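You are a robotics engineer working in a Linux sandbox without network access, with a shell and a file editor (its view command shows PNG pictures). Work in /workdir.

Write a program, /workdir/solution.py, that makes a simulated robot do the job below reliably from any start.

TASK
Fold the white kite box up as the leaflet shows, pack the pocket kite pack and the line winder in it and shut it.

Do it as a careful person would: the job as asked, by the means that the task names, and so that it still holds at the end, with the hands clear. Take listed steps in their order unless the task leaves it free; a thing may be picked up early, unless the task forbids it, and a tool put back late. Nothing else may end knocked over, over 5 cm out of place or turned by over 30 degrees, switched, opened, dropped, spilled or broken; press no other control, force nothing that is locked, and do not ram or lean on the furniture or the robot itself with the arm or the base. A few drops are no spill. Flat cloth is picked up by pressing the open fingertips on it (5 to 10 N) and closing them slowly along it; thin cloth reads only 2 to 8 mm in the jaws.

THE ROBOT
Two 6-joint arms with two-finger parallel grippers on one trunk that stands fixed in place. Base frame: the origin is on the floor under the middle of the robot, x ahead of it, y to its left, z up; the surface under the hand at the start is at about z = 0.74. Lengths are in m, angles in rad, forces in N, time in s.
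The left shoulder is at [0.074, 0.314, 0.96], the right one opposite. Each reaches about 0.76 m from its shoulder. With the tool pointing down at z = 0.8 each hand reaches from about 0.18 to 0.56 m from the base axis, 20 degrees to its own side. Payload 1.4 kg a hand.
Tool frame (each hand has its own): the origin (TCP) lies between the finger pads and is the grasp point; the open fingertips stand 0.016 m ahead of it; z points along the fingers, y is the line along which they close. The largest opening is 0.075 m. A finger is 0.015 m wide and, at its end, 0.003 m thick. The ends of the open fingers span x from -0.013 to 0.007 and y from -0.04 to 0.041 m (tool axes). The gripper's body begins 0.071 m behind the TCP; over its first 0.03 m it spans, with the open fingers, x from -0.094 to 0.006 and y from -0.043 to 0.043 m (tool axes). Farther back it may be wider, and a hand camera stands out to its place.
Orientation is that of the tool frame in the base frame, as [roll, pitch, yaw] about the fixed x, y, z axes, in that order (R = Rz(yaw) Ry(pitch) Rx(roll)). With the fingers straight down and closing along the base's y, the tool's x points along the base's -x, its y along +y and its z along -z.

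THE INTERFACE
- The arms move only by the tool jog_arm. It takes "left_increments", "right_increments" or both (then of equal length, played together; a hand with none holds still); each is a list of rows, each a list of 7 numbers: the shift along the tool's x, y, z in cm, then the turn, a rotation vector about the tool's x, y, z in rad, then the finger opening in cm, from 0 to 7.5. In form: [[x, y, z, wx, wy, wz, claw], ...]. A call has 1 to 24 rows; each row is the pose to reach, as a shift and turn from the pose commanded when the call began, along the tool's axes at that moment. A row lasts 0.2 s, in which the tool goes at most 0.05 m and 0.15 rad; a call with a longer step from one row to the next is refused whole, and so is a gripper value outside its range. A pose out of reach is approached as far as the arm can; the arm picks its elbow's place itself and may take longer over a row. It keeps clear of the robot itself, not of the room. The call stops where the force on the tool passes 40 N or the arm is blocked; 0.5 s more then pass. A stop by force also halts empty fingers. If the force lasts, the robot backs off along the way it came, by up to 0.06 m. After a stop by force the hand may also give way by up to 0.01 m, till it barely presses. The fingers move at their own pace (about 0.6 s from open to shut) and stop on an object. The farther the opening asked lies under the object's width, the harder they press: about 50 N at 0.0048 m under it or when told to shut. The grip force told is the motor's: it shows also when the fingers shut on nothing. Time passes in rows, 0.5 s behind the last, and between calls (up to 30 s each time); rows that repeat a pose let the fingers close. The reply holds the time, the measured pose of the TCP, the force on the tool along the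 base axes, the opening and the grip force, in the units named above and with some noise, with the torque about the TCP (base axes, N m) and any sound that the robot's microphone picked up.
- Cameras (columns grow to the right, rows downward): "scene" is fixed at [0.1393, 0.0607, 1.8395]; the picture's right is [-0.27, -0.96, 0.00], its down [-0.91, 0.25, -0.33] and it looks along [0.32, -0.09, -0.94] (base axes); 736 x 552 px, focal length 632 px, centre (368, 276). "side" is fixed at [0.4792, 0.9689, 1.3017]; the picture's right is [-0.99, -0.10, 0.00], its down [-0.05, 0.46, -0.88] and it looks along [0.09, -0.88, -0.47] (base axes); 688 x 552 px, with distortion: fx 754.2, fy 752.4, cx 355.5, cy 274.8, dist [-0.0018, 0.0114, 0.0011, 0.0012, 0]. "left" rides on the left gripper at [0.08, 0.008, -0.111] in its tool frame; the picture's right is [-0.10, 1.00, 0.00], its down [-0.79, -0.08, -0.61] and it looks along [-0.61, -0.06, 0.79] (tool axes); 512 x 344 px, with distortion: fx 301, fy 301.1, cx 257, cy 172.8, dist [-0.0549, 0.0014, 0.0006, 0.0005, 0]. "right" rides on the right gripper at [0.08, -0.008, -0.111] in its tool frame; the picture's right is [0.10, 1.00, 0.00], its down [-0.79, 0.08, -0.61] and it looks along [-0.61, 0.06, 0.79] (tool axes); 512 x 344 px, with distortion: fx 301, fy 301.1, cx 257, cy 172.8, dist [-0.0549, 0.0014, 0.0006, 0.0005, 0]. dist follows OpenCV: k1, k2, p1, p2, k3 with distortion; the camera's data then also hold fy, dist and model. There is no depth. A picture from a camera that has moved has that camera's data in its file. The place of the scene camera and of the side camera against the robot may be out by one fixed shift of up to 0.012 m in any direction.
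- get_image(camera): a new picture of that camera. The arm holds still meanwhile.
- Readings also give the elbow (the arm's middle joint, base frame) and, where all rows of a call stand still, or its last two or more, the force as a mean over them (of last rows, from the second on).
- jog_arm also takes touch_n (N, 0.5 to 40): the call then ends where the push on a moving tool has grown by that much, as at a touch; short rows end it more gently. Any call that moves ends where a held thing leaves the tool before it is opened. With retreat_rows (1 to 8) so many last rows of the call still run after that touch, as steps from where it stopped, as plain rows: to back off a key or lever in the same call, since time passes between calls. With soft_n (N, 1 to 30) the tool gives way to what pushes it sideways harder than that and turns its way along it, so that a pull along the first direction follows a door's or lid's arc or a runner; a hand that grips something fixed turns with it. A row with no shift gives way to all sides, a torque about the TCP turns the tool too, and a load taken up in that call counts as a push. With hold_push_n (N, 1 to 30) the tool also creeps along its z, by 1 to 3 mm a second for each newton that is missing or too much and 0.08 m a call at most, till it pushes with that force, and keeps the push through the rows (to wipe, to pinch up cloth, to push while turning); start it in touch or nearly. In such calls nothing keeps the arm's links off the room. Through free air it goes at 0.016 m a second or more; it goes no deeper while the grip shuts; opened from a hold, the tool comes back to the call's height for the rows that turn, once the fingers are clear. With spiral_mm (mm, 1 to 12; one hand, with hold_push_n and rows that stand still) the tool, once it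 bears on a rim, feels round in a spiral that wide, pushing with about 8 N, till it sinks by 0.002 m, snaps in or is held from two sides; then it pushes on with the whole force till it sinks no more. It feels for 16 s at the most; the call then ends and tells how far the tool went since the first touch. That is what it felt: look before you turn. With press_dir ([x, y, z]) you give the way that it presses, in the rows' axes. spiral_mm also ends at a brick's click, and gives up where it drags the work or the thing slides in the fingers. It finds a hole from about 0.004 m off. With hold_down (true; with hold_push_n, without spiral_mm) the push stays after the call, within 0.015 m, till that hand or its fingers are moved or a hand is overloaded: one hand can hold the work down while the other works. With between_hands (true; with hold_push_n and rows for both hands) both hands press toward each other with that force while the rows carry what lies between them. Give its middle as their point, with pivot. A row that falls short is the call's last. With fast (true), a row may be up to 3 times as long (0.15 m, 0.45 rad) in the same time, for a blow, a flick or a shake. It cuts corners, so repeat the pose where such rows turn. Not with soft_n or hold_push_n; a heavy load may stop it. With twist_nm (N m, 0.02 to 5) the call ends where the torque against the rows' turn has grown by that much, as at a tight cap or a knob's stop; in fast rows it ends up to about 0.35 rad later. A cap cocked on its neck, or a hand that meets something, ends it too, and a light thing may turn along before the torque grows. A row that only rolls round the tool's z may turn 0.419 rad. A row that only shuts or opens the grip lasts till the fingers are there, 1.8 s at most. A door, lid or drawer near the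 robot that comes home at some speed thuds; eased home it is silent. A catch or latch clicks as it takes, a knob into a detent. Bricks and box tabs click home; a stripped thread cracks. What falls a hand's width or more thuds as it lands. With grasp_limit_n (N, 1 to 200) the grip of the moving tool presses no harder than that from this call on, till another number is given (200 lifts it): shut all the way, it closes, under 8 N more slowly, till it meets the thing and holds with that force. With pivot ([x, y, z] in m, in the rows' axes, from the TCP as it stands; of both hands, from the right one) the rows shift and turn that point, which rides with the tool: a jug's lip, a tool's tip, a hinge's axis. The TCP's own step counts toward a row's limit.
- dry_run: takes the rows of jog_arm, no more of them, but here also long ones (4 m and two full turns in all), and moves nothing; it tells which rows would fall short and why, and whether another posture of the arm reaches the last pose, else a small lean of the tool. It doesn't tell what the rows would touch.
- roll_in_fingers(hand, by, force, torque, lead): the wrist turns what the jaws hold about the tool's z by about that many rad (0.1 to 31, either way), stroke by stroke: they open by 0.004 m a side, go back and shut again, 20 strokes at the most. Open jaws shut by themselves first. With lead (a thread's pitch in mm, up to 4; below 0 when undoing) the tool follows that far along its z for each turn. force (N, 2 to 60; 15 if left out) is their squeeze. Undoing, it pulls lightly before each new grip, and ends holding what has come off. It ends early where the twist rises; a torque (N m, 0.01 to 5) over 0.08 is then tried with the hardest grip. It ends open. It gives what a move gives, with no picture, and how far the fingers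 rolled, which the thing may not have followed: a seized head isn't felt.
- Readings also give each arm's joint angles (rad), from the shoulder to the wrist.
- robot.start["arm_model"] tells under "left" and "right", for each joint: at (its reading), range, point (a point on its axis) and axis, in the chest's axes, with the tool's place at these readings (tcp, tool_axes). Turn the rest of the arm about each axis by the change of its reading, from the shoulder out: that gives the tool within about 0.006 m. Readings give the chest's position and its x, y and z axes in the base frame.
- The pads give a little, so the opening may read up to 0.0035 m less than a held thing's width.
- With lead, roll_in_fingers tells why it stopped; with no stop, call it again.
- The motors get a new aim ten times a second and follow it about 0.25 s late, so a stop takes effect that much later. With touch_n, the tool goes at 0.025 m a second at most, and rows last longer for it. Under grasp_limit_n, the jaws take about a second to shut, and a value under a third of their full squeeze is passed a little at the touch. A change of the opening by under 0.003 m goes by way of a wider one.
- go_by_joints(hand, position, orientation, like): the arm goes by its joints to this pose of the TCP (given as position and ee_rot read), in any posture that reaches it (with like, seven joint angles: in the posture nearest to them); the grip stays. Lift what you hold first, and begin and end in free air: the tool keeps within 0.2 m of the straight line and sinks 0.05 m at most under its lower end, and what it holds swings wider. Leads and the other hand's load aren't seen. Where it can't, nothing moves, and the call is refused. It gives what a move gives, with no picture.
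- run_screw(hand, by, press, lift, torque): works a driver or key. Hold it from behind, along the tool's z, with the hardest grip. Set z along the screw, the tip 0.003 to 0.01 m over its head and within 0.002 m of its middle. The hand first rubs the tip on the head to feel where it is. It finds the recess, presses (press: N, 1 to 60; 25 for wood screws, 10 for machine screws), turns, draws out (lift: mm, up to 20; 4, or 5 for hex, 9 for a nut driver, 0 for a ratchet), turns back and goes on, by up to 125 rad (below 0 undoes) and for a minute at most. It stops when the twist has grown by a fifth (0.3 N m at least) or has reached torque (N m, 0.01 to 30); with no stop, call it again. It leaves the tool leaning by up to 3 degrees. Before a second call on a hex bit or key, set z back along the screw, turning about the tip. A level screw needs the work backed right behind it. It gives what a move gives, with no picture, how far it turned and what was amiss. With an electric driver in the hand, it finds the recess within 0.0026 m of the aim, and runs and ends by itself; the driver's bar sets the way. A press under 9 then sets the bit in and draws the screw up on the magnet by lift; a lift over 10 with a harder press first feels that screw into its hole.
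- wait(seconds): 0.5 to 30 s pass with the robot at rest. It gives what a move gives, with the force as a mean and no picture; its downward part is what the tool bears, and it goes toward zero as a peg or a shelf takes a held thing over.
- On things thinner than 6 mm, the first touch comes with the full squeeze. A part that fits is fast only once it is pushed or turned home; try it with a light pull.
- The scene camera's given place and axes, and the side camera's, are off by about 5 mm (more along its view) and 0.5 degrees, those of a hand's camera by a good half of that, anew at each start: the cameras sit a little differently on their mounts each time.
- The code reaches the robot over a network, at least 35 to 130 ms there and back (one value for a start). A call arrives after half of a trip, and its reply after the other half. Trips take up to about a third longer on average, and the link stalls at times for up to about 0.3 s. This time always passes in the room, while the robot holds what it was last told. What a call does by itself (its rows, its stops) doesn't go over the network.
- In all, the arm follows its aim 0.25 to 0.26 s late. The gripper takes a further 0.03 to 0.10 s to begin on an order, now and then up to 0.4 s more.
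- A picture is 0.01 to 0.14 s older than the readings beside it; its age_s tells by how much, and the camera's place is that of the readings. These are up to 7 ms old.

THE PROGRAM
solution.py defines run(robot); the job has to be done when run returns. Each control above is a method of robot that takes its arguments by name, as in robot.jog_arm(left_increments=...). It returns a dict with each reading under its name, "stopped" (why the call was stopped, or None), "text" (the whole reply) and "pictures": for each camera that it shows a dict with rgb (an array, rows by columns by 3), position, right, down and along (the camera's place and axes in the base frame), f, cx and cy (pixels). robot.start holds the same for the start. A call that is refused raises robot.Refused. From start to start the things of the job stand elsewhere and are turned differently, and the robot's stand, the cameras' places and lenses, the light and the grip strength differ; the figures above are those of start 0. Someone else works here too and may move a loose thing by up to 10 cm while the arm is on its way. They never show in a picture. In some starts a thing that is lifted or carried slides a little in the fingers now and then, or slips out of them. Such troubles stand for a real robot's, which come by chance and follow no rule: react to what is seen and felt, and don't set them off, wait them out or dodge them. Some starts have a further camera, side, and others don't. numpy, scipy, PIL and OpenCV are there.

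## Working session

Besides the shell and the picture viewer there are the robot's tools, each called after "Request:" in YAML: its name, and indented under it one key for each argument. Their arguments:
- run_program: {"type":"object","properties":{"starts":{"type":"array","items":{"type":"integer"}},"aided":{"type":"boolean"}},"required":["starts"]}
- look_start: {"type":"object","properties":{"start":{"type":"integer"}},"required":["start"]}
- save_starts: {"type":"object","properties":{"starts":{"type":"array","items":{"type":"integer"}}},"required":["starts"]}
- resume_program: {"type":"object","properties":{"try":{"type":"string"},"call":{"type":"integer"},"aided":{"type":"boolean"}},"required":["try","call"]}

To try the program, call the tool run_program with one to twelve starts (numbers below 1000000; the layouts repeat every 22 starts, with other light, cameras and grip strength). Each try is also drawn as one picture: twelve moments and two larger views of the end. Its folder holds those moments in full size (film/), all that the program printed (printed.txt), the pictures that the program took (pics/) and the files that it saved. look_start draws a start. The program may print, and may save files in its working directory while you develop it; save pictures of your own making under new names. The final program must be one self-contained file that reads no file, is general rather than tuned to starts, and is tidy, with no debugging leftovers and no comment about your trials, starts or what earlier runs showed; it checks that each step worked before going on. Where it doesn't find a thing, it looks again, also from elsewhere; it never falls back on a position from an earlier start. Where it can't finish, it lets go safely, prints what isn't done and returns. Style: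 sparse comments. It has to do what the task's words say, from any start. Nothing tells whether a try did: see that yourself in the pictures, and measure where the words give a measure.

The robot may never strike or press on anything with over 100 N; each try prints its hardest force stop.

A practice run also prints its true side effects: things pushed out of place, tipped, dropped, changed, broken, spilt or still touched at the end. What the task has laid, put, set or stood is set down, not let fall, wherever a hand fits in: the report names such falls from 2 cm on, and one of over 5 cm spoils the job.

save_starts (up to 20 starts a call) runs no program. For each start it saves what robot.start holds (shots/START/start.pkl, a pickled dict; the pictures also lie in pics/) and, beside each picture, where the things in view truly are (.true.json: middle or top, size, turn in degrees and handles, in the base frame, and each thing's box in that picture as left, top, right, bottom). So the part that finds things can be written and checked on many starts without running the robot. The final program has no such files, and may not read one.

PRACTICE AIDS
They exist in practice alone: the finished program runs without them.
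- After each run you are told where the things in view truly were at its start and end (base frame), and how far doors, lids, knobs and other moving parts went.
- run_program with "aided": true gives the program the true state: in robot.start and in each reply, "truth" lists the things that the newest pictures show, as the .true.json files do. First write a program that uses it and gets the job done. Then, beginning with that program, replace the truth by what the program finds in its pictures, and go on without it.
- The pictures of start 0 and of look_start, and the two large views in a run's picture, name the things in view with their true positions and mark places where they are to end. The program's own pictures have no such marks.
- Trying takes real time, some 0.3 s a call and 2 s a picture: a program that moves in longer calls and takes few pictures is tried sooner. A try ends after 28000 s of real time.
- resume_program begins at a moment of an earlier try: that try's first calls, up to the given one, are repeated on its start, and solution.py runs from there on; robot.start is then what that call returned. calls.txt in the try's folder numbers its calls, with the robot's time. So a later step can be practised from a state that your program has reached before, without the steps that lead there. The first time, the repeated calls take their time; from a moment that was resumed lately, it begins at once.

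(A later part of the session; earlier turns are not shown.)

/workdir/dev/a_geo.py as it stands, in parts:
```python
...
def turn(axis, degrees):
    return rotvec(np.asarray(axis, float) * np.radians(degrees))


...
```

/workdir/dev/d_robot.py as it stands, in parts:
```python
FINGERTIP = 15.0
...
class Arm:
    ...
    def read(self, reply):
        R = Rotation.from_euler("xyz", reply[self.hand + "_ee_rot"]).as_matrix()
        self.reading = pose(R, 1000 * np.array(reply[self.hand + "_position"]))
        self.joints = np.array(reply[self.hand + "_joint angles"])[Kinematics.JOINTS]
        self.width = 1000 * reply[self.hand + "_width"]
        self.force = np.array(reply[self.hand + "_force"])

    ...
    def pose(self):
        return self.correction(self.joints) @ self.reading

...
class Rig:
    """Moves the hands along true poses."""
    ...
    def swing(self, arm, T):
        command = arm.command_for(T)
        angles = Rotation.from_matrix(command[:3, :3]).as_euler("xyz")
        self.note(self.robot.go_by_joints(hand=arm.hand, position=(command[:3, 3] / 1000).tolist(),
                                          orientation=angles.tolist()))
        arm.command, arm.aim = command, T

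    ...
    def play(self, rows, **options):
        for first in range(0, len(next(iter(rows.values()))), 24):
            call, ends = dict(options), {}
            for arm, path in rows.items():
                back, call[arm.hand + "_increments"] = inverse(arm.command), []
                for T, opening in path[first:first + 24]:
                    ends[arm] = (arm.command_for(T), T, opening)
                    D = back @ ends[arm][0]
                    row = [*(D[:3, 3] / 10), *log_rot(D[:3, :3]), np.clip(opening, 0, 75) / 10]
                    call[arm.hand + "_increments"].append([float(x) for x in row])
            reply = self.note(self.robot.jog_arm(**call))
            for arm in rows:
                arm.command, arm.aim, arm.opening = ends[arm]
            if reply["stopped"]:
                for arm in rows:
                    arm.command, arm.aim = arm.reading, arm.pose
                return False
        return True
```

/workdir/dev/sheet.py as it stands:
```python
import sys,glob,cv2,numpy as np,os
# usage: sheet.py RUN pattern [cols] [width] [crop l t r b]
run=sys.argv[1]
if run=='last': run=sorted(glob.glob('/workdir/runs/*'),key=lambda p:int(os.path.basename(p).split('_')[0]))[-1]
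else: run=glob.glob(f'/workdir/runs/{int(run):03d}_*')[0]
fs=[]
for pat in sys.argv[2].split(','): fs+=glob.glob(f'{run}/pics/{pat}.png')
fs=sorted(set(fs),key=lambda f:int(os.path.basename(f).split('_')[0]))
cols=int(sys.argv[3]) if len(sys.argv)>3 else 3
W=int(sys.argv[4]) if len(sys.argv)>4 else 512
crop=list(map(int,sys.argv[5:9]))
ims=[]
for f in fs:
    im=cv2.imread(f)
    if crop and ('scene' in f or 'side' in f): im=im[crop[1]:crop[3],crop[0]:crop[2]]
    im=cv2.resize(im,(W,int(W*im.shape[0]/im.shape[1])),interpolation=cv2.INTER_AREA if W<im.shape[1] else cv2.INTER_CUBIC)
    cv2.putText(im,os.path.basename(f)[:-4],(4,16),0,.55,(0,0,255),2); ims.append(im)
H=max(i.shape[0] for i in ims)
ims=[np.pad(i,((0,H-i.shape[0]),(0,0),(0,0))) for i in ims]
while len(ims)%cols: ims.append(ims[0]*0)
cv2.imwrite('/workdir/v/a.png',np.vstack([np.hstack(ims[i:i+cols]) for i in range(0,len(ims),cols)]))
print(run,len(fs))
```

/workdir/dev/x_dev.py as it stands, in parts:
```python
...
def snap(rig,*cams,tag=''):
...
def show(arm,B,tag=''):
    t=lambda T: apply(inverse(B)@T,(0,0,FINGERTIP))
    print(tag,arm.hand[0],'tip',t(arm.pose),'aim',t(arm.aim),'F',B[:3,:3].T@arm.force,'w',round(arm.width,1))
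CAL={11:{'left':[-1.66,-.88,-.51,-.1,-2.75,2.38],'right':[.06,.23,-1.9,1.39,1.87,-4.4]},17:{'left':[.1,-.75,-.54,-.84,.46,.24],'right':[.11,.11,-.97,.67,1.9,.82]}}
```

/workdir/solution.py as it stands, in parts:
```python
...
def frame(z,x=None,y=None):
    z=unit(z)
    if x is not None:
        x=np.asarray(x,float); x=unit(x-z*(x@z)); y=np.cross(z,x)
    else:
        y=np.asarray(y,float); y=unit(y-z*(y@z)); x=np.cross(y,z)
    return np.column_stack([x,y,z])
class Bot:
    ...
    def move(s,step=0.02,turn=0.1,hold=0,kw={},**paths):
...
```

```bash
cd /workdir; sed -i "s/'right':\[.06,.23,-1.9,1.39,1.87,-4.4\]/'right':[.06,.5,-2.6,1.7,1.87,-4.4]/; s/'right':\[.11,.11,-.97,.67,1.9,.82\]/'right':[.15,.2,-1.7,.9,1.9,.82]/" dev/x_dev.py
cat > dev/mk.sh <<'EOF'
#!/bin/bash
cd /workdir/dev; cat [a-w]_*.py > /dev/null; cat $(ls [a-s]_*.py) x_dev.py $1 > ../solution.py; python3 -m py_compile ../solution.py; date
EOF
chmod +x dev/mk.sh
cat > dev/e1.py <<'EOF'
def run(robot):
    rig=Rig(robot); L,R=rig.arms['left'],rig.arms['right']
    for a in (L,R): a.offsets=np.radians(CAL[11][a.hand])
    B=pose(turn(EZ,-87.7),(427,127,740))
    def at(p,Rm,y=0): return B@pose(Rm,vec(*p)-Rm@vec(0,y,FINGERTIP))
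    RR=frame([-0.45,0.2,-1],[1,-1,0])
    rig.swing(R,at((70,25,60),RR))
    rig.move({R:[(at((70,25,10),RR),0)]}); rig.move({R:[at((70,25,-35),RR)]},speed=25); show(R,B)
    RL=frame([0,0.2,-1],[-1,0,0])
    T=lambda v,z:(at((-50,v,z),RL,-20),40)
    rig.swing(L,T(-128,50)[0])
    rig.move({L:[T(-128,10)]})
    rig.move({L:[T(-128,-9),T(-90,-8)]},speed=20); show(L,B); snap(rig,'left')
    rig.move({L:[T(-90,20)]},speed=20); show(L,B); snap(rig,'left')
    rig.move({L:[T(-85,35),T(-75,42)]},speed=20); show(L,B); snap(rig,'left',tag='lifted')
    for v,z in ((-75,35),(-60,35),(-40,35),(-20,25)):
        rig.move({L:[T(v,z)]},speed=25,rest=1); show(L,B)
        snap(rig,'side',tag='pushed')
        rig.move({L:[(T(-100,30)[0],75)]},speed=50,rest=3)
        snap(rig,'side',tag='released')
EOF
dev/mk.sh e1.py; python3 -c "
exec(open('solution.py').read())
print(frame([0,0.2,-1],[-1,0,0]))"
```

```text
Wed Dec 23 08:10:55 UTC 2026
[[-1.   0.   0. ]
 [ 0.   1.   0.2]
 [ 0.   0.2 -1. ]]
```

```bash
cd /workdir; python3 - <<'EOF'
s=open('/workdir/dev/e1.py').read()
s=s[:s.index("    for v,z in")]+'''    rig.move({L:[T(-60,35)]},speed=25,rest=1); show(L,B); snap(rig,'left',tag='pushed')
    rig.move({L:[T(-65,90)]},speed=40,rest=3); snap(rig,'left',tag='released')
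    T=lambda v,z:(at((-50,v,z),RL),0)
    rig.move({L:[T(-125,90),T(-125,10),T(-100,15)]})
    for v,z in ((-45,35),(-25,25),(-15,0)):
        rig.move({L:[T(-60,35),T(v,z)]},speed=25,rest=1); show(L,B)
        snap(rig,'left',tag='pushed')
        rig.move({L:[T(-60,35),T(-110,20)]},speed=50,rest=3)
        snap(rig,'left',tag='released')
    robot.wait(seconds=20)
    snap(rig,'left',tag='later')
'''
open('/workdir/dev/e1.py','w').write(s)
EOF
dev/mk.sh e1.py
```

```text
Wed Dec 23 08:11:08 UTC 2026
```

Request:
run_program:
  starts: [11]
  aided: true

```text
start 11: the program ran to its end; ended at 69 s after 30 calls; force stops 0; side effects: gift box is still touched; picture: runs/011_start11/film.png
truly, at the start (base frame, m): white kite box middle [0.427, 0.127, 0.741], turned -88.0 degrees; pocket kite pack middle [0.482, 0.465, 0.749], turned -140.0 degrees; white kite box inside top [0.431, 0.127, 0.743], turned -88.0 degrees; line winder middle [0.51, -0.203, 0.748], turned 90.0 degrees; white kite box left inner wall middle [0.419, 0.315, 0.741], turned to 0.0 degrees (shut 90.0, open 0.0); white kite box left wall top middle [0.421, 0.282, 0.741], turned to 0.0 degrees (shut 90.0, open 0.0); white kite box left front ear middle [0.338, 0.238, 0.741], turned to -0.0 degrees (shut 90.0, open 0.0); white kite box left outer wall middle [0.422, 0.25, 0.741], turned to -0.0 degrees (shut 90.0, open 0.0); white kite box right inner wall middle [0.435, -0.061, 0.741], turned to 0.0 degrees (shut 90.0, open 0.0)
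truly, at the end (base frame, m): white kite box middle [0.433, 0.132, 0.741], turned -88.0 degrees; pocket kite pack middle [0.482, 0.465, 0.749], turned -140.0 degrees; white kite box inside top [0.437, 0.132, 0.743], turned -88.0 degrees; line winder middle [0.51, -0.203, 0.748], turned 90.0 degrees; white kite box right outer wall middle [0.438, 0.009, 0.741], turned to 0.0 degrees (shut 90.0, open 0.0); white kite box front wall middle [0.347, 0.128, 0.742], turned to 0.1 degrees (shut 90.0, open 0.0); white kite box left front ear middle [0.343, 0.243, 0.742], turned to 0.0 degrees (shut 90.0, open 0.0); white kite box right back ear middle [0.522, 0.02, 0.742], turned to 0.0 degrees (shut 90.0, open 0.0); white kite box right wall top middle [0.439, -0.024, 0.742], turned to -0.0 degrees (shut 90.0, open 0.0); white kite box back wall middle [0.519, 0.135, 0.741], turned to 0.0 degrees (shut 90.0, open 0.0); white kite box right front ear middle [0.353, 0.013, 0.742], turned to 0.0 degrees (shut 90.0, open 0.0); white kite box right inner wall middle [0.441, -0.056, 0.742], turned to -0.0 degrees (shut 90.0, open 0.0); white kite box left outer wall middle [0.428, 0.255, 0.742], turned to -0.0 degrees (shut 90.0, open 0.0); white kite box right lid wing middle [0.608, 0.035, 0.742], turned to 0.0 degrees (shut 90.0, open 0.0); white kite box left wall top middle [0.426, 0.287, 0.742], turned to 0.0 degrees (shut 90.0, open 0.0); white kite box lid middle [0.603, 0.139, 0.742], turned to -0.0 degrees (shut 90.0, open 0.0)
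truly, parts that move: white kite box left inner wall turns from 90 (shut) to 0 (open) degrees: 0 at the start, 0 to 0 on the way, 0 at the end; white kite box left wall top turns from 90 (shut) to 0 (open) degrees: 0 at the start, 0 to 0 on the way, 0 at the end; white kite box left front ear turns from 90 (shut) to 0 (open) degrees: -0 at the start, -0 to -0 on the way, 0 at the end; white kite box left outer wall turns from 90 (shut) to 0 (open) degrees: -0 at the start, -0 to 0.1 on the way, -0 at the end; white kite box right inner wall turns from 90 (shut) to 0 (open) degrees: 0 at the start, 0 to 0 on the way, -0 at the end; white kite box right outer wall turns from 90 (shut) to 0 (open) degrees: -0 at the start, -0 to -0 on the way, 0 at the end; white kite box right back ear turns from 90 (shut) to 0 (open) degrees: 0 at the start, 0 to 0 on the way, 0 at the end; white kite box right wall top turns from 90 (shut) to 0 (open) degrees: 0 at the start, 0 to 0 on the way, -0 at the end
 r tip [64.6 27.9  3.8] aim [ 70.  25. -35.] F [ 7.1 -9.3 13.2] w 0.0
 l tip [ -51.9 -101.8    3.8] aim [-50.  -70.4  -4.1] F [  1.1 -12.8  14.9] w 39.8
     (431, 130, 0, -88.0, 0)
 l tip [-51.2 -80.9  17.7] aim [-50.  -70.4  23.9] F [ 1.1 -0.2 -1.9] w 40.1
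     (431, 130, 0, -88.0, 0)
 l tip [-48.9 -59.4  41.5] aim [-50.  -55.4  45.9] F [ 0.5 -1.4 -2.4] w 40.1
   lifted  (431, 130, 0, -88.0, 0)
 l tip [-50.7 -43.4  40.2] aim [-50.  -40.4  38.9] F [-1.  -4.3  0.6] w 40.1
   pushed  (431, 130, 0, -88.0, 0)
   released  (431, 130, 0, -88.0, 0)
 l tip [-49.5 -45.2  37.5] aim [-50. -45.  35.] F [-0.5 -3.1  0.2] w 0.0
   pushed  (432, 130, 0, -88.0, 0)
   released  (432, 131, 0, -88.0, 0)
 l tip [-49.4 -25.2  27.5] aim [-50. -25.  25.] F [-2.3 -3.5  0.3] w 0.0
   pushed  (432, 131, 0, -88.0, 0)
   released  (432, 131, 0, -88.0, 0)
 l tip [-51.6 -22.8   6.4] aim [-50. -15.   0.] F [-2.4 -6.3  5.7] w 0.0
   pushed  (432, 131, 0, -88.0, 0)
   released  (432, 131, 0, -88.0, 0)
   later  (433, 132, 0, -88.0, 0)
```

```bash
cd /workdir; python3 dev/sheet.py last '0[1-9]*_left,00[1-9]_left' 4 400
```

```text
/workdir/runs/011_start11 12
```

View /workdir/v/a.png

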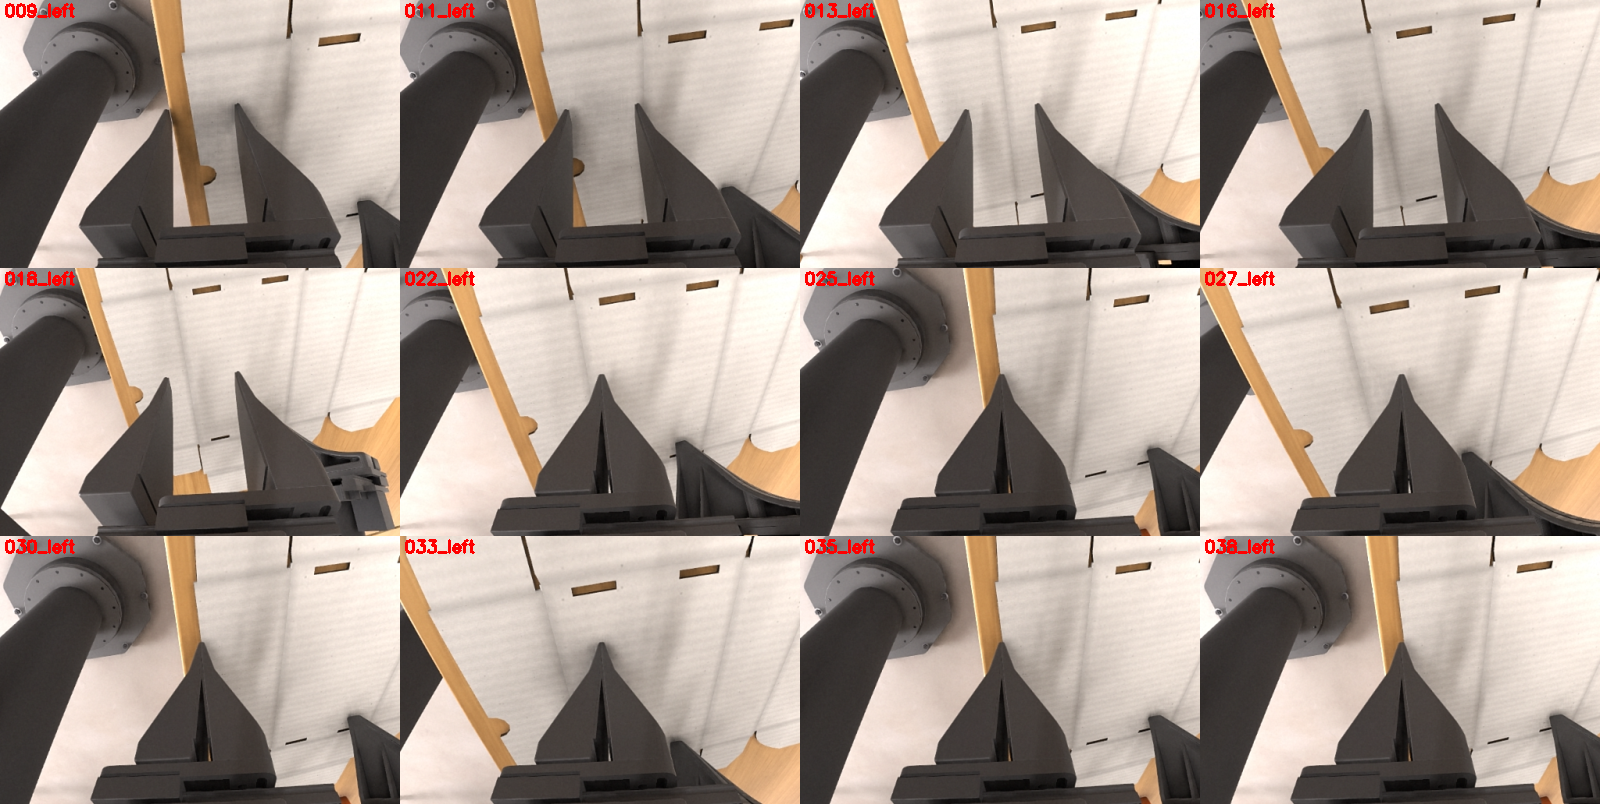

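```bash
cd /workdir; python3 - <<'EOF'
s=open('/workdir/dev/e1.py').read()
s=s.replace("    RR=frame","""    RD=frame([0,0,-1],[-.3,-1,0])
    rig.swing(L,at((0,30,60),RD))
    rig.move({L:[(at((0,30,10),RD),75)]}); rig.move({L:[at((0,30,-12),RD)]},speed=25); show(L,B)
    B=pose(turn(EZ,-90),(450,50,740))
    rig.move({L:[at((0,30,-12),RD)]},speed=40); show(L,B)
    rig.move({L:[at((0,30,60),RD),at((-120,-30,100),RD)]})
    B=snap(rig,'scene')
    RR=frame""").replace("(70,25,-35)","(70,25,-25)")
open('/workdir/dev/e1.py','w').write(s)
EOF
dev/mk.sh e1.py
```

```text
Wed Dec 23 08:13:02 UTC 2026
```

Request:
run_program:
  starts: [11]
  aided: true

```text
start 11: the program crashed; ended at 11 s after 7 calls; force stops 0; side effects: none; picture: runs/012_start11/film.png
truly, at the start (base frame, m): white kite box middle [0.427, 0.127, 0.741], turned -88.0 degrees; pocket kite pack middle [0.482, 0.465, 0.749], turned -140.0 degrees; white kite box inside top [0.431, 0.127, 0.743], turned -88.0 degrees; line winder middle [0.51, -0.203, 0.748], turned 90.0 degrees; white kite box left inner wall middle [0.419, 0.315, 0.741], turned to 0.0 degrees (shut 90.0, open 0.0); white kite box left wall top middle [0.421, 0.282, 0.741], turned to 0.0 degrees (shut 90.0, open 0.0); white kite box left front ear middle [0.338, 0.238, 0.741], turned to -0.0 degrees (shut 90.0, open 0.0); white kite box left outer wall middle [0.422, 0.25, 0.741], turned to -0.0 degrees (shut 90.0, open 0.0); white kite box right inner wall middle [0.435, -0.061, 0.741], turned to 0.0 degrees (shut 90.0, open 0.0)
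truly, at the end (base frame, m): white kite box middle [0.439, 0.081, 0.741], turned -86.0 degrees; pocket kite pack middle [0.482, 0.465, 0.749], turned -140.0 degrees; white kite box inside top [0.443, 0.081, 0.743], turned -86.0 degrees; line winder middle [0.51, -0.203, 0.748], turned 90.0 degrees; white kite box left outer wall middle [0.43, 0.204, 0.742], turned to 0.0 degrees (shut 90.0, open 0.0); white kite box left wall top middle [0.428, 0.236, 0.742], turned to 0.0 degrees (shut 90.0, open 0.0); white kite box left front ear middle [0.346, 0.189, 0.742], turned to 0.0 degrees (shut 90.0, open 0.0); white kite box left inner wall middle [0.425, 0.269, 0.742], turned to 0.0 degrees (shut 90.0, open 0.0); white kite box left back ear middle [0.515, 0.202, 0.742], turned to 0.2 degrees (shut 90.0, open 0.0); white kite box front wall middle [0.354, 0.075, 0.742], turned to 0.1 degrees (shut 90.0, open 0.0); white kite box back wall middle [0.525, 0.087, 0.741], turned to -0.0 degrees (shut 90.0, open 0.0); white kite box left lid wing middle [0.602, 0.197, 0.742], turned to 0.1 degrees (shut 90.0, open 0.0); white kite box lid middle [0.609, 0.094, 0.742], turned to 0.0 degrees (shut 90.0, open 0.0); white kite box right outer wall middle [0.448, -0.042, 0.742], turned to 0.0 degrees (shut 90.0, open 0.0); white kite box right front ear middle [0.363, -0.04, 0.742], turned to 0.0 degrees (shut 90.0, open 0.0); white kite box right back ear middle [0.532, -0.027, 0.742], turned to 0.0 degrees (shut 90.0, open 0.0)
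truly, parts that move: white kite box left inner wall turns from 90 (shut) to 0 (open) degrees: 0 at the start, 0 to 0 on the way, 0 at the end; white kite box left wall top turns from 90 (shut) to 0 (open) degrees: 0 at the start, 0 to 0 on the way, 0 at the end; white kite box left front ear turns from 90 (shut) to 0 (open) degrees: -0 at the start, -0 to -0 on the way, 0 at the end; white kite box left outer wall turns from 90 (shut) to 0 (open) degrees: -0 at the start, -0 to -0 on the way, 0 at the end; white kite box right inner wall turns from 90 (shut) to 0 (open) degrees: 0 at the start, 0 to 0 on the way, -0 at the end; white kite box back wall turns from 90 (shut) to 0 (open) degrees: -0 at the start, -0 to -0 on the way, -0 at the end; white kite box front wall turns from 90 (shut) to 0 (open) degrees: 0 at the start, 0 to 0.1 on the way, 0.1 at the end; white kite box right outer wall turns from 90 (shut) to 0 (open) degrees: -0 at the start, -0 to -0 on the way, 0 at the end
 l tip [ 3.5 31.9  5.2] aim [  0.  30. -12.] F [-0.2 -0.9  5.8] w 74.9
out of reach left -0.02
 l tip [-9.9 30.1  5.9] aim [  0.  30. -12.] F [-7.2 -8.2  3.8] w 74.9
out of reach left -0.28
     (439, 81, 0, -86.0, 0)
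Traceback (most recent call last):
  File "solution.py", line 462, in run
    rig.swing(R,at((70,25,60),RR))
    ~~~~~~~~~^^^^^^^^^^^^^^^^^^^^^
  File "solution.py", line 378, in swing
    self.note(self.robot.go_by_joints(hand=arm.hand, position=(command[:3, 3] / 1000).tolist(),
              ~~~~~~~~~~~~~~~~~~~~~~~^^^^^^^^^^^^^^^^^^^^^^^^^^^^^^^^^^^^^^^^^^^^^^^^^^^^^^^^^^
Refused: it found no way there; nothing moved
```

```bash
cd /workdir; python3 dev/sheet.py last '0[1-9]*_left,00[1-9]_left' 4 400
```

```text
Traceback (most recent call last):
  File "/workdir/dev/sheet.py", line 18, in <module>
    H=max(i.shape[0] for i in ims)
ValueError: max() iterable argument is empty
```

View /workdir/v/a.png

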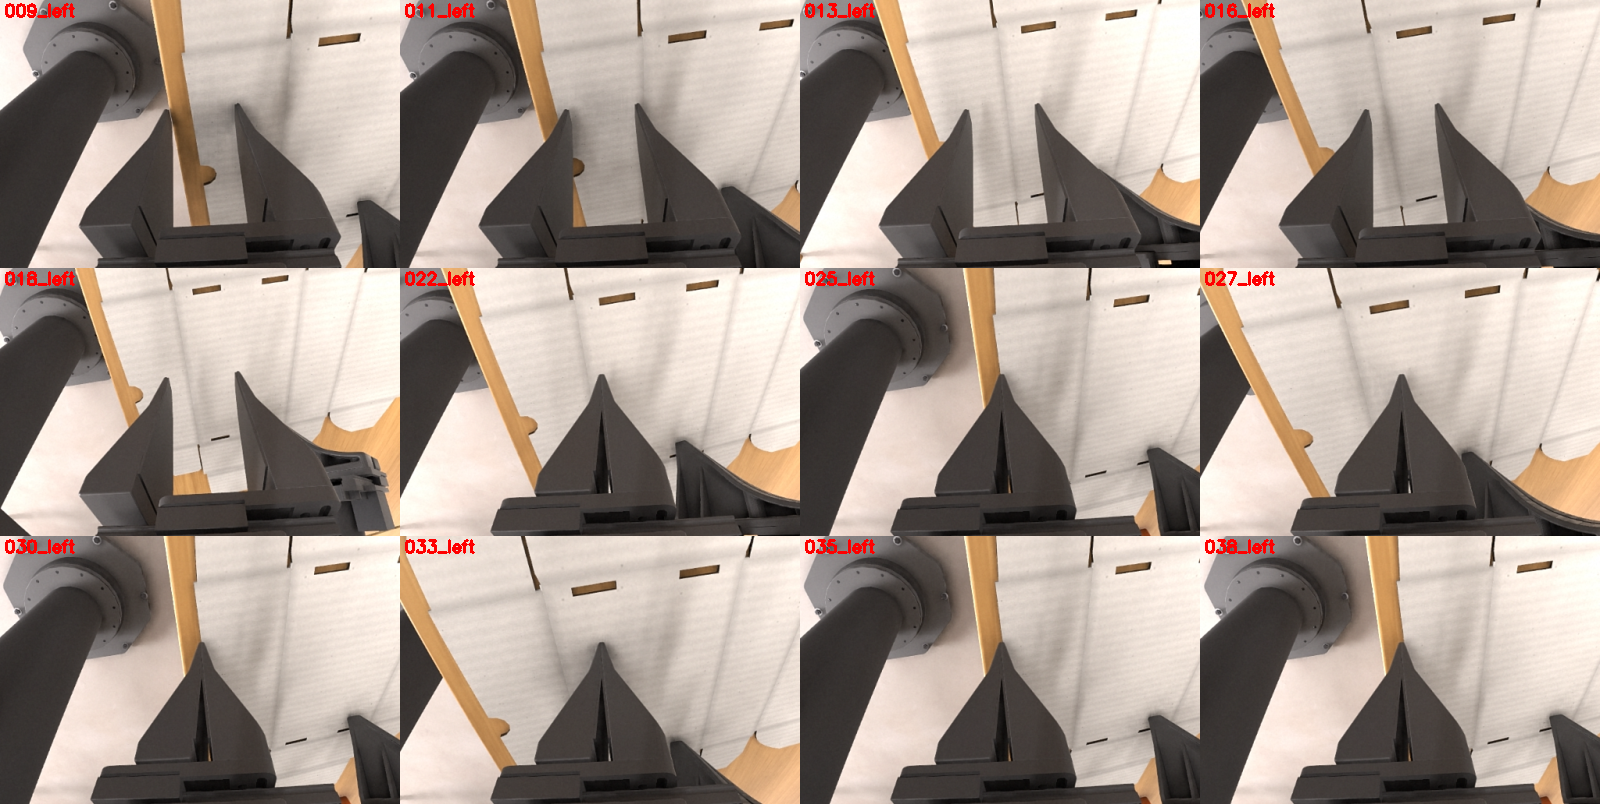

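```bash
cd /workdir; python3 - <<'EOF'
s=open('/workdir/dev/e1.py').read()
s=s.replace("(0,30,-12)","(0,0,-20)").replace("(0,30,","(0,0,").replace("at((-120,-30,100),RD)","at((-220,-30,100),RD)").replace("(450,50,740)","(455,60,740)").replace("RR=frame([-0.45,0.2,-1]","RR=frame([-0.4,0.3,-1]")
open('/workdir/dev/e1.py','w').write(s)
EOF
dev/mk.sh e1.py
```

```text
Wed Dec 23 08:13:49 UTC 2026
```

Request:
run_program:
  starts: [11]
  aided: true

```text
start 11: the program ran to its end; ended at 77 s after 36 calls; force stops 0; side effects: gift box is still touched; picture: runs/013_start11/film.png
truly, at the start (base frame, m): white kite box middle [0.427, 0.127, 0.741], turned -88.0 degrees; pocket kite pack middle [0.482, 0.465, 0.749], turned -140.0 degrees; white kite box inside top [0.431, 0.127, 0.743], turned -88.0 degrees; line winder middle [0.51, -0.203, 0.748], turned 90.0 degrees; white kite box left inner wall middle [0.419, 0.315, 0.741], turned to 0.0 degrees (shut 90.0, open 0.0); white kite box left wall top middle [0.421, 0.282, 0.741], turned to 0.0 degrees (shut 90.0, open 0.0); white kite box left front ear middle [0.338, 0.238, 0.741], turned to -0.0 degrees (shut 90.0, open 0.0); white kite box left outer wall middle [0.422, 0.25, 0.741], turned to -0.0 degrees (shut 90.0, open 0.0); white kite box right inner wall middle [0.435, -0.061, 0.741], turned to 0.0 degrees (shut 90.0, open 0.0)
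truly, at the end (base frame, m): white kite box middle [0.449, 0.098, 0.741], turned -88.0 degrees; pocket kite pack middle [0.482, 0.465, 0.749], turned -140.0 degrees; white kite box inside top [0.453, 0.098, 0.743], turned -88.0 degrees; line winder middle [0.51, -0.203, 0.748], turned 90.0 degrees; white kite box right outer wall middle [0.454, -0.025, 0.741], turned to 0.0 degrees (shut 90.0, open 0.0); white kite box right back ear middle [0.538, -0.013, 0.742], turned to 0.0 degrees (shut 90.0, open 0.0); white kite box right wall top middle [0.456, -0.058, 0.742], turned to -0.0 degrees (shut 90.0, open 0.0); white kite box front wall middle [0.363, 0.094, 0.742], turned to 0.1 degrees (shut 90.0, open 0.0); white kite box back wall middle [0.535, 0.102, 0.741], turned to 0.0 degrees (shut 90.0, open 0.0); white kite box left front ear middle [0.36, 0.209, 0.742], turned to -0.0 degrees (shut 90.0, open 0.0); white kite box right front ear middle [0.369, -0.02, 0.742], turned to 0.0 degrees (shut 90.0, open 0.0); white kite box right inner wall middle [0.457, -0.09, 0.742], turned to -0.0 degrees (shut 90.0, open 0.0); white kite box right lid wing middle [0.625, 0.002, 0.742], turned to 0.0 degrees (shut 90.0, open 0.0); white kite box lid middle [0.619, 0.105, 0.742], turned to -0.0 degrees (shut 90.0, open 0.0); white kite box left outer wall middle [0.444, 0.221, 0.742], turned to -0.0 degrees (shut 90.0, open 0.0); white kite box left wall top middle [0.442, 0.254, 0.742], turned to 0.0 degrees (shut 90.0, open 0.0)
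truly, parts that move: white kite box left inner wall turns from 90 (shut) to 0 (open) degrees: 0 at the start, 0 to 0 on the way, 0 at the end; white kite box left wall top turns from 90 (shut) to 0 (open) degrees: 0 at the start, 0 to 0 on the way, 0 at the end; white kite box left front ear turns from 90 (shut) to 0 (open) degrees: -0 at the start, -0 to -0 on the way, -0 at the end; white kite box left outer wall turns from 90 (shut) to 0 (open) degrees: -0 at the start, -0 to -0 on the way, -0 at the end; white kite box right inner wall turns from 90 (shut) to 0 (open) degrees: 0 at the start, 0 to 0 on the way, -0 at the end; white kite box front wall turns from 90 (shut) to 0 (open) degrees: 0 at the start, 0 to 0.1 on the way, 0.1 at the end; white kite box back wall turns from 90 (shut) to 0 (open) degrees: -0 at the start, -0 to -0 on the way, 0 at the end; white kite box right outer wall turns from 90 (shut) to 0 (open) degrees: -0 at the start, -0 to 0.1 on the way, 0 at the end
 l tip [3.7 1.7 4.8] aim [  0.   0. -20.] F [-0.2 -1.9  9.9] w 74.9
 l tip [-18.6  -9.2   6.3] aim [  0.   0. -20.] F [-7.  -4.8  9.4] w 74.6
     (440, 91, 0, -86.0, 0)
 r tip [65.2 30.6  4.6] aim [ 70.  25. -25.] F [ 3.5 -5.   9.4] w 0.0
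 l tip [ -50.2 -103.5    4.9] aim [-50.  -70.4  -4.1] F [ -1.6 -10.6  13.8] w 40.6
     (443, 94, 0, -85.0, 0)
 l tip [-50.5 -76.4  17.9] aim [-50.  -70.4  23.9] F [-0.4 -0.8 -3.1] w 40.1
     (448, 97, 0, -88.0, 0)
  NOTE ['left hand out of reach, approached as far as the arm can: row 6 (row 6: the arm would meet the other arm; short by 0.003 m and 0.0 rad)']
 l tip [-49.7 -67.6  34.3] aim [-50.  -55.4  45.9] F [-0.1 -1.1 -1.5] w 40.1
   lifted  (448, 97, 0, -88.0, 0)
  NOTE ['left hand out of reach, approached as far as the arm can: row 1 (row 1: the arm would meet the other arm; short by 0.003 m and 0.0 rad)']
 l tip [-49.7 -67.4  34.4] aim [-50.  -40.4  38.9] F [-0.1 -0.1 -2.9] w 40.1
   pushed  (448, 97, 0, -88.0, 0)
  NOTE ['left hand out of reach, approached as far as the arm can: row 1 (row 1: the arm would meet the other arm; short by 0.008 m and 0.0 rad)']
   released  (448, 97, 0, -88.0, 0)
 l tip [ -58.7 -143.9  -31.6] aim [-50. -45.  35.] F [  0.2 -19.7   3.2] w 0.0
   pushed  (448, 97, 0, -88.0, 0)
   released  (448, 97, 0, -88.0, 0)
 l tip [ -61.3 -145.6  -30.5] aim [-50. -25.  25.] F [  0.4 -22.8  12.5] w 0.0
   pushed  (449, 97, 0, -88.0, 0)
   released  (449, 97, 0, -88.0, 0)
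  NOTE ['left hand out of reach, approached as far as the arm can: row 23 (row 23: the arm would meet the other arm; short by 0.004 m and 0.0 rad)']
 l tip [ -62.3 -147.5  -31.4] aim [-50. -15.   0.] F [ -0.1 -25.   27.5] w 0.0
   pushed  (449, 98, 0, -88.0, 0)
   released  (449, 98, 0, -88.0, 0)
   later  (449, 98, 0, -88.0, 0)
```

```bash
cd /workdir
python3 - <<'EOF'
s=open('/workdir/dev/d_robot.py').read()
s=s.replace('''            if reply["stopped"]:''','''            if reply["stopped"] or "out of reach" in reply["text"]:''')
open('/workdir/dev/d_robot.py','w').write(s)
EOF
cat >> dev/x_dev.py <<'EOF'
LOG=[]
_play=Rig.play
def play(self,rows,**o):
    before={a:a.joints.copy() for a in rows}
    ok=_play(self,rows,**o)
    if ok:
        for a in rows: LOG.append((a.hand,a.command,a.reading,a.joints,before[a],a.force,np.array(self.reply[a.hand+'_ft_torque'])))
        pickle.dump(LOG,open('log.pkl','wb'))
    return ok
Rig.play=play
EOF
cat > dev/e1.py <<'EOF'
def run(robot):
    rig=Rig(robot); L,R=rig.arms['left'],rig.arms['right']
    for a in (L,R): a.offsets=np.radians(CAL[11][a.hand])
    B=pose(turn(EZ,-87.7),(427,127,740))
    def at(p,Rm,y=0): return B@pose(Rm,vec(*p)-Rm@vec(0,y,FINGERTIP))
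    RR=frame([-0.45,0.2,-1],[1,-1,0])
    rig.swing(R,at((75,-10,60),RR))
    rig.move({R:[(at((75,-10,10),RR),0)]}); rig.move({R:[at((75,-10,-30),RR)]},speed=25); show(R,B)
    RL=frame([0.1,0,-1],[0,-1,0])
    T=lambda u,z:(at((u,-82,z),RL),0)
    rig.swing(L,T(-155,50)[0])
    rig.move({L:[T(-155,10)]})
    rig.move({L:[T(-155,-6),T(-120,-5)]},speed=20); show(L,B)
    rig.move({L:[T(-120,20)]},speed=20); show(L,B); snap(rig,'left')
    rig.move({L:[T(-115,33),T(-105,38)]},speed=20); show(L,B); snap(rig,'left',tag='lifted')
    for u,z in ((-105,30),(-90,30),(-70,30),(-55,20),(-50,0)):
        rig.move({L:[T(min(u,-70),30),T(u,z)]},speed=25,rest=1)
        snap(rig,'left',tag='pushed')
        rig.move({L:[T(min(u,-70),30),T(-140,15)]},speed=50,rest=3)
        snap(rig,'left',tag='released')
    robot.wait(seconds=20)
    snap(rig,'left',tag='later')
EOF
dev/mk.sh e1.py
```

```text
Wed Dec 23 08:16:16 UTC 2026
```

Request:
run_program:
  starts: [11]
  aided: true

```text
start 11: the program ran to its end; ended at 72 s after 32 calls; force stops 0; side effects: gift box is still touched; picture: runs/014_start11/film.png
truly, at the start (base frame, m): white kite box middle [0.427, 0.127, 0.741], turned -88.0 degrees; pocket kite pack middle [0.482, 0.465, 0.749], turned -140.0 degrees; white kite box inside top [0.431, 0.127, 0.743], turned -88.0 degrees; line winder middle [0.51, -0.203, 0.748], turned 90.0 degrees; white kite box left inner wall middle [0.419, 0.315, 0.741], turned to 0.0 degrees (shut 90.0, open 0.0); white kite box left wall top middle [0.421, 0.282, 0.741], turned to 0.0 degrees (shut 90.0, open 0.0); white kite box left front ear middle [0.338, 0.238, 0.741], turned to -0.0 degrees (shut 90.0, open 0.0); white kite box left outer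 wall middle [0.422, 0.25, 0.741], turned to -0.0 degrees (shut 90.0, open 0.0); white kite box right inner wall middle [0.435, -0.061, 0.741], turned to 0.0 degrees (shut 90.0, open 0.0)
truly, at the end (base frame, m): white kite box middle [0.426, 0.122, 0.741], turned -74.0 degrees; pocket kite pack middle [0.482, 0.465, 0.749], turned -140.0 degrees; white kite box inside top [0.43, 0.123, 0.743], turned -74.0 degrees; line winder middle [0.51, -0.203, 0.748], turned 90.0 degrees; white kite box left wall top middle [0.383, 0.271, 0.742], turned to 0.0 degrees (shut 90.0, open 0.0); white kite box left inner wall middle [0.374, 0.302, 0.742], turned to -0.0 degrees (shut 90.0, open 0.0); white kite box right outer wall middle [0.461, 0.003, 0.742], turned to 0.0 degrees (shut 90.0, open 0.0); white kite box left outer wall middle [0.392, 0.24, 0.741], turned to -0.0 degrees (shut 90.0, open 0.0); white kite box left front ear middle [0.313, 0.207, 0.749], turned to 17.3 degrees (shut 90.0, open 0.0); white kite box right front ear middle [0.377, -0.012, 0.742], turned to 0.0 degrees (shut 90.0, open 0.0); white kite box right wall top middle [0.47, -0.028, 0.742], turned to -0.0 degrees (shut 90.0, open 0.0); white kite box front wall middle [0.344, 0.098, 0.742], turned to 0.0 degrees (shut 90.0, open 0.0); white kite box right back ear middle [0.54, 0.035, 0.742], turned to 0.0 degrees (shut 90.0, open 0.0); white kite box back wall middle [0.509, 0.146, 0.741], turned to 0.0 degrees (shut 90.0, open 0.0); white kite box right inner wall middle [0.479, -0.059, 0.742], turned to -0.0 degrees (shut 90.0, open 0.0); white kite box left back ear middle [0.476, 0.255, 0.742], turned to 0.0 degrees (shut 90.0, open 0.0)
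truly, parts that move: white kite box left inner wall turns from 90 (shut) to 0 (open) degrees: 0 at the start, 0 to 0 on the way, -0 at the end; white kite box left wall top turns from 90 (shut) to 0 (open) degrees: 0 at the start, 0 to 0 on the way, 0 at the end; white kite box left front ear turns from 90 (shut) to 0 (open) degrees: -0 at the start, -0 to 39.3 on the way, 17.3 at the end; white kite box left outer wall turns from 90 (shut) to 0 (open) degrees: -0 at the start, -0 to 0.1 on the way, -0 at the end; white kite box right inner wall turns from 90 (shut) to 0 (open) degrees: 0 at the start, 0 to 0 on the way, -0 at the end; white kite box right outer wall turns from 90 (shut) to 0 (open) degrees: -0 at the start, -0 to 0.1 on the way, 0 at the end; white kite box right front ear turns from 90 (shut) to 0 (open) degrees: -0 at the start, -0 to -0 on the way, 0 at the end; white kite box right wall top turns from 90 (shut) to 0 (open) degrees: 0 at the start, 0 to 0 on the way, -0 at the end
 r tip [69.7 -7.   4.8] aim [ 75. -10. -30.] F [ 5.2 -5.7 13.7] w 0.0
 l tip [-141.6  -79.5    1.7] aim [-120.  -82.   -5.] F [-6.7 -4.4  6.7] w 0.0
 l tip [-139.4  -83.9   13.3] aim [-120.  -82.   20.] F [-5.   0.9 -3.4] w 0.0
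    lfe=12 (428, 128, 0, -86.0, 0)
 l tip [-128.6  -83.8   35.4] aim [-105.  -82.   38.] F [-8.  -2.   1.1] w 0.0
   lifted lfe=39 (428, 128, 0, -86.0, 0)
   pushed lfe=39 (428, 128, 0, -86.0, 0)
   released lfe=18 (428, 129, 0, -86.0, 0)
   pushed lfe=30 (427, 126, 0, -81.0, 0)
   released lfe=18 (428, 126, 0, -82.0, 0)
   pushed lfe=33 (426, 121, 0, -74.0, 0)
   released lfe=18 (426, 121, 0, -74.0, 0)
   pushed lfe=18 (426, 121, 0, -74.0, 0)
   released lfe=18 (426, 121, 0, -74.0, 0)
   pushed lfe=18 (426, 121, 0, -74.0, 0)
   released lfe=17 (426, 121, 0, -74.0, 0)
   later lfe=17 (426, 122, 0, -74.0, 0)
```

```bash
cd /workdir && ls dev runs && cat dev/mk.sh
```

```text
dev:
a_geo.py
b_model.py
c_fit.py
d_robot.py
e1.py
lib0.py
mk.sh
mosaic.py
sheet.py
t_cal.py
t_cal2.py
t_cal3.py
x_dev.py

runs:
003_start11
004_start11
005_start11
006_start11
007_start11
008_start11
009_start11
010_start11
010_start17
011_start11
012_start11
013_start11
014_start11
#!/bin/bash
cd /workdir/dev; cat [a-w]_*.py > /dev/null; cat $(ls [a-s]_*.py) x_dev.py $1 > ../solution.py; python3 -m py_compile ../solution.py; date
```

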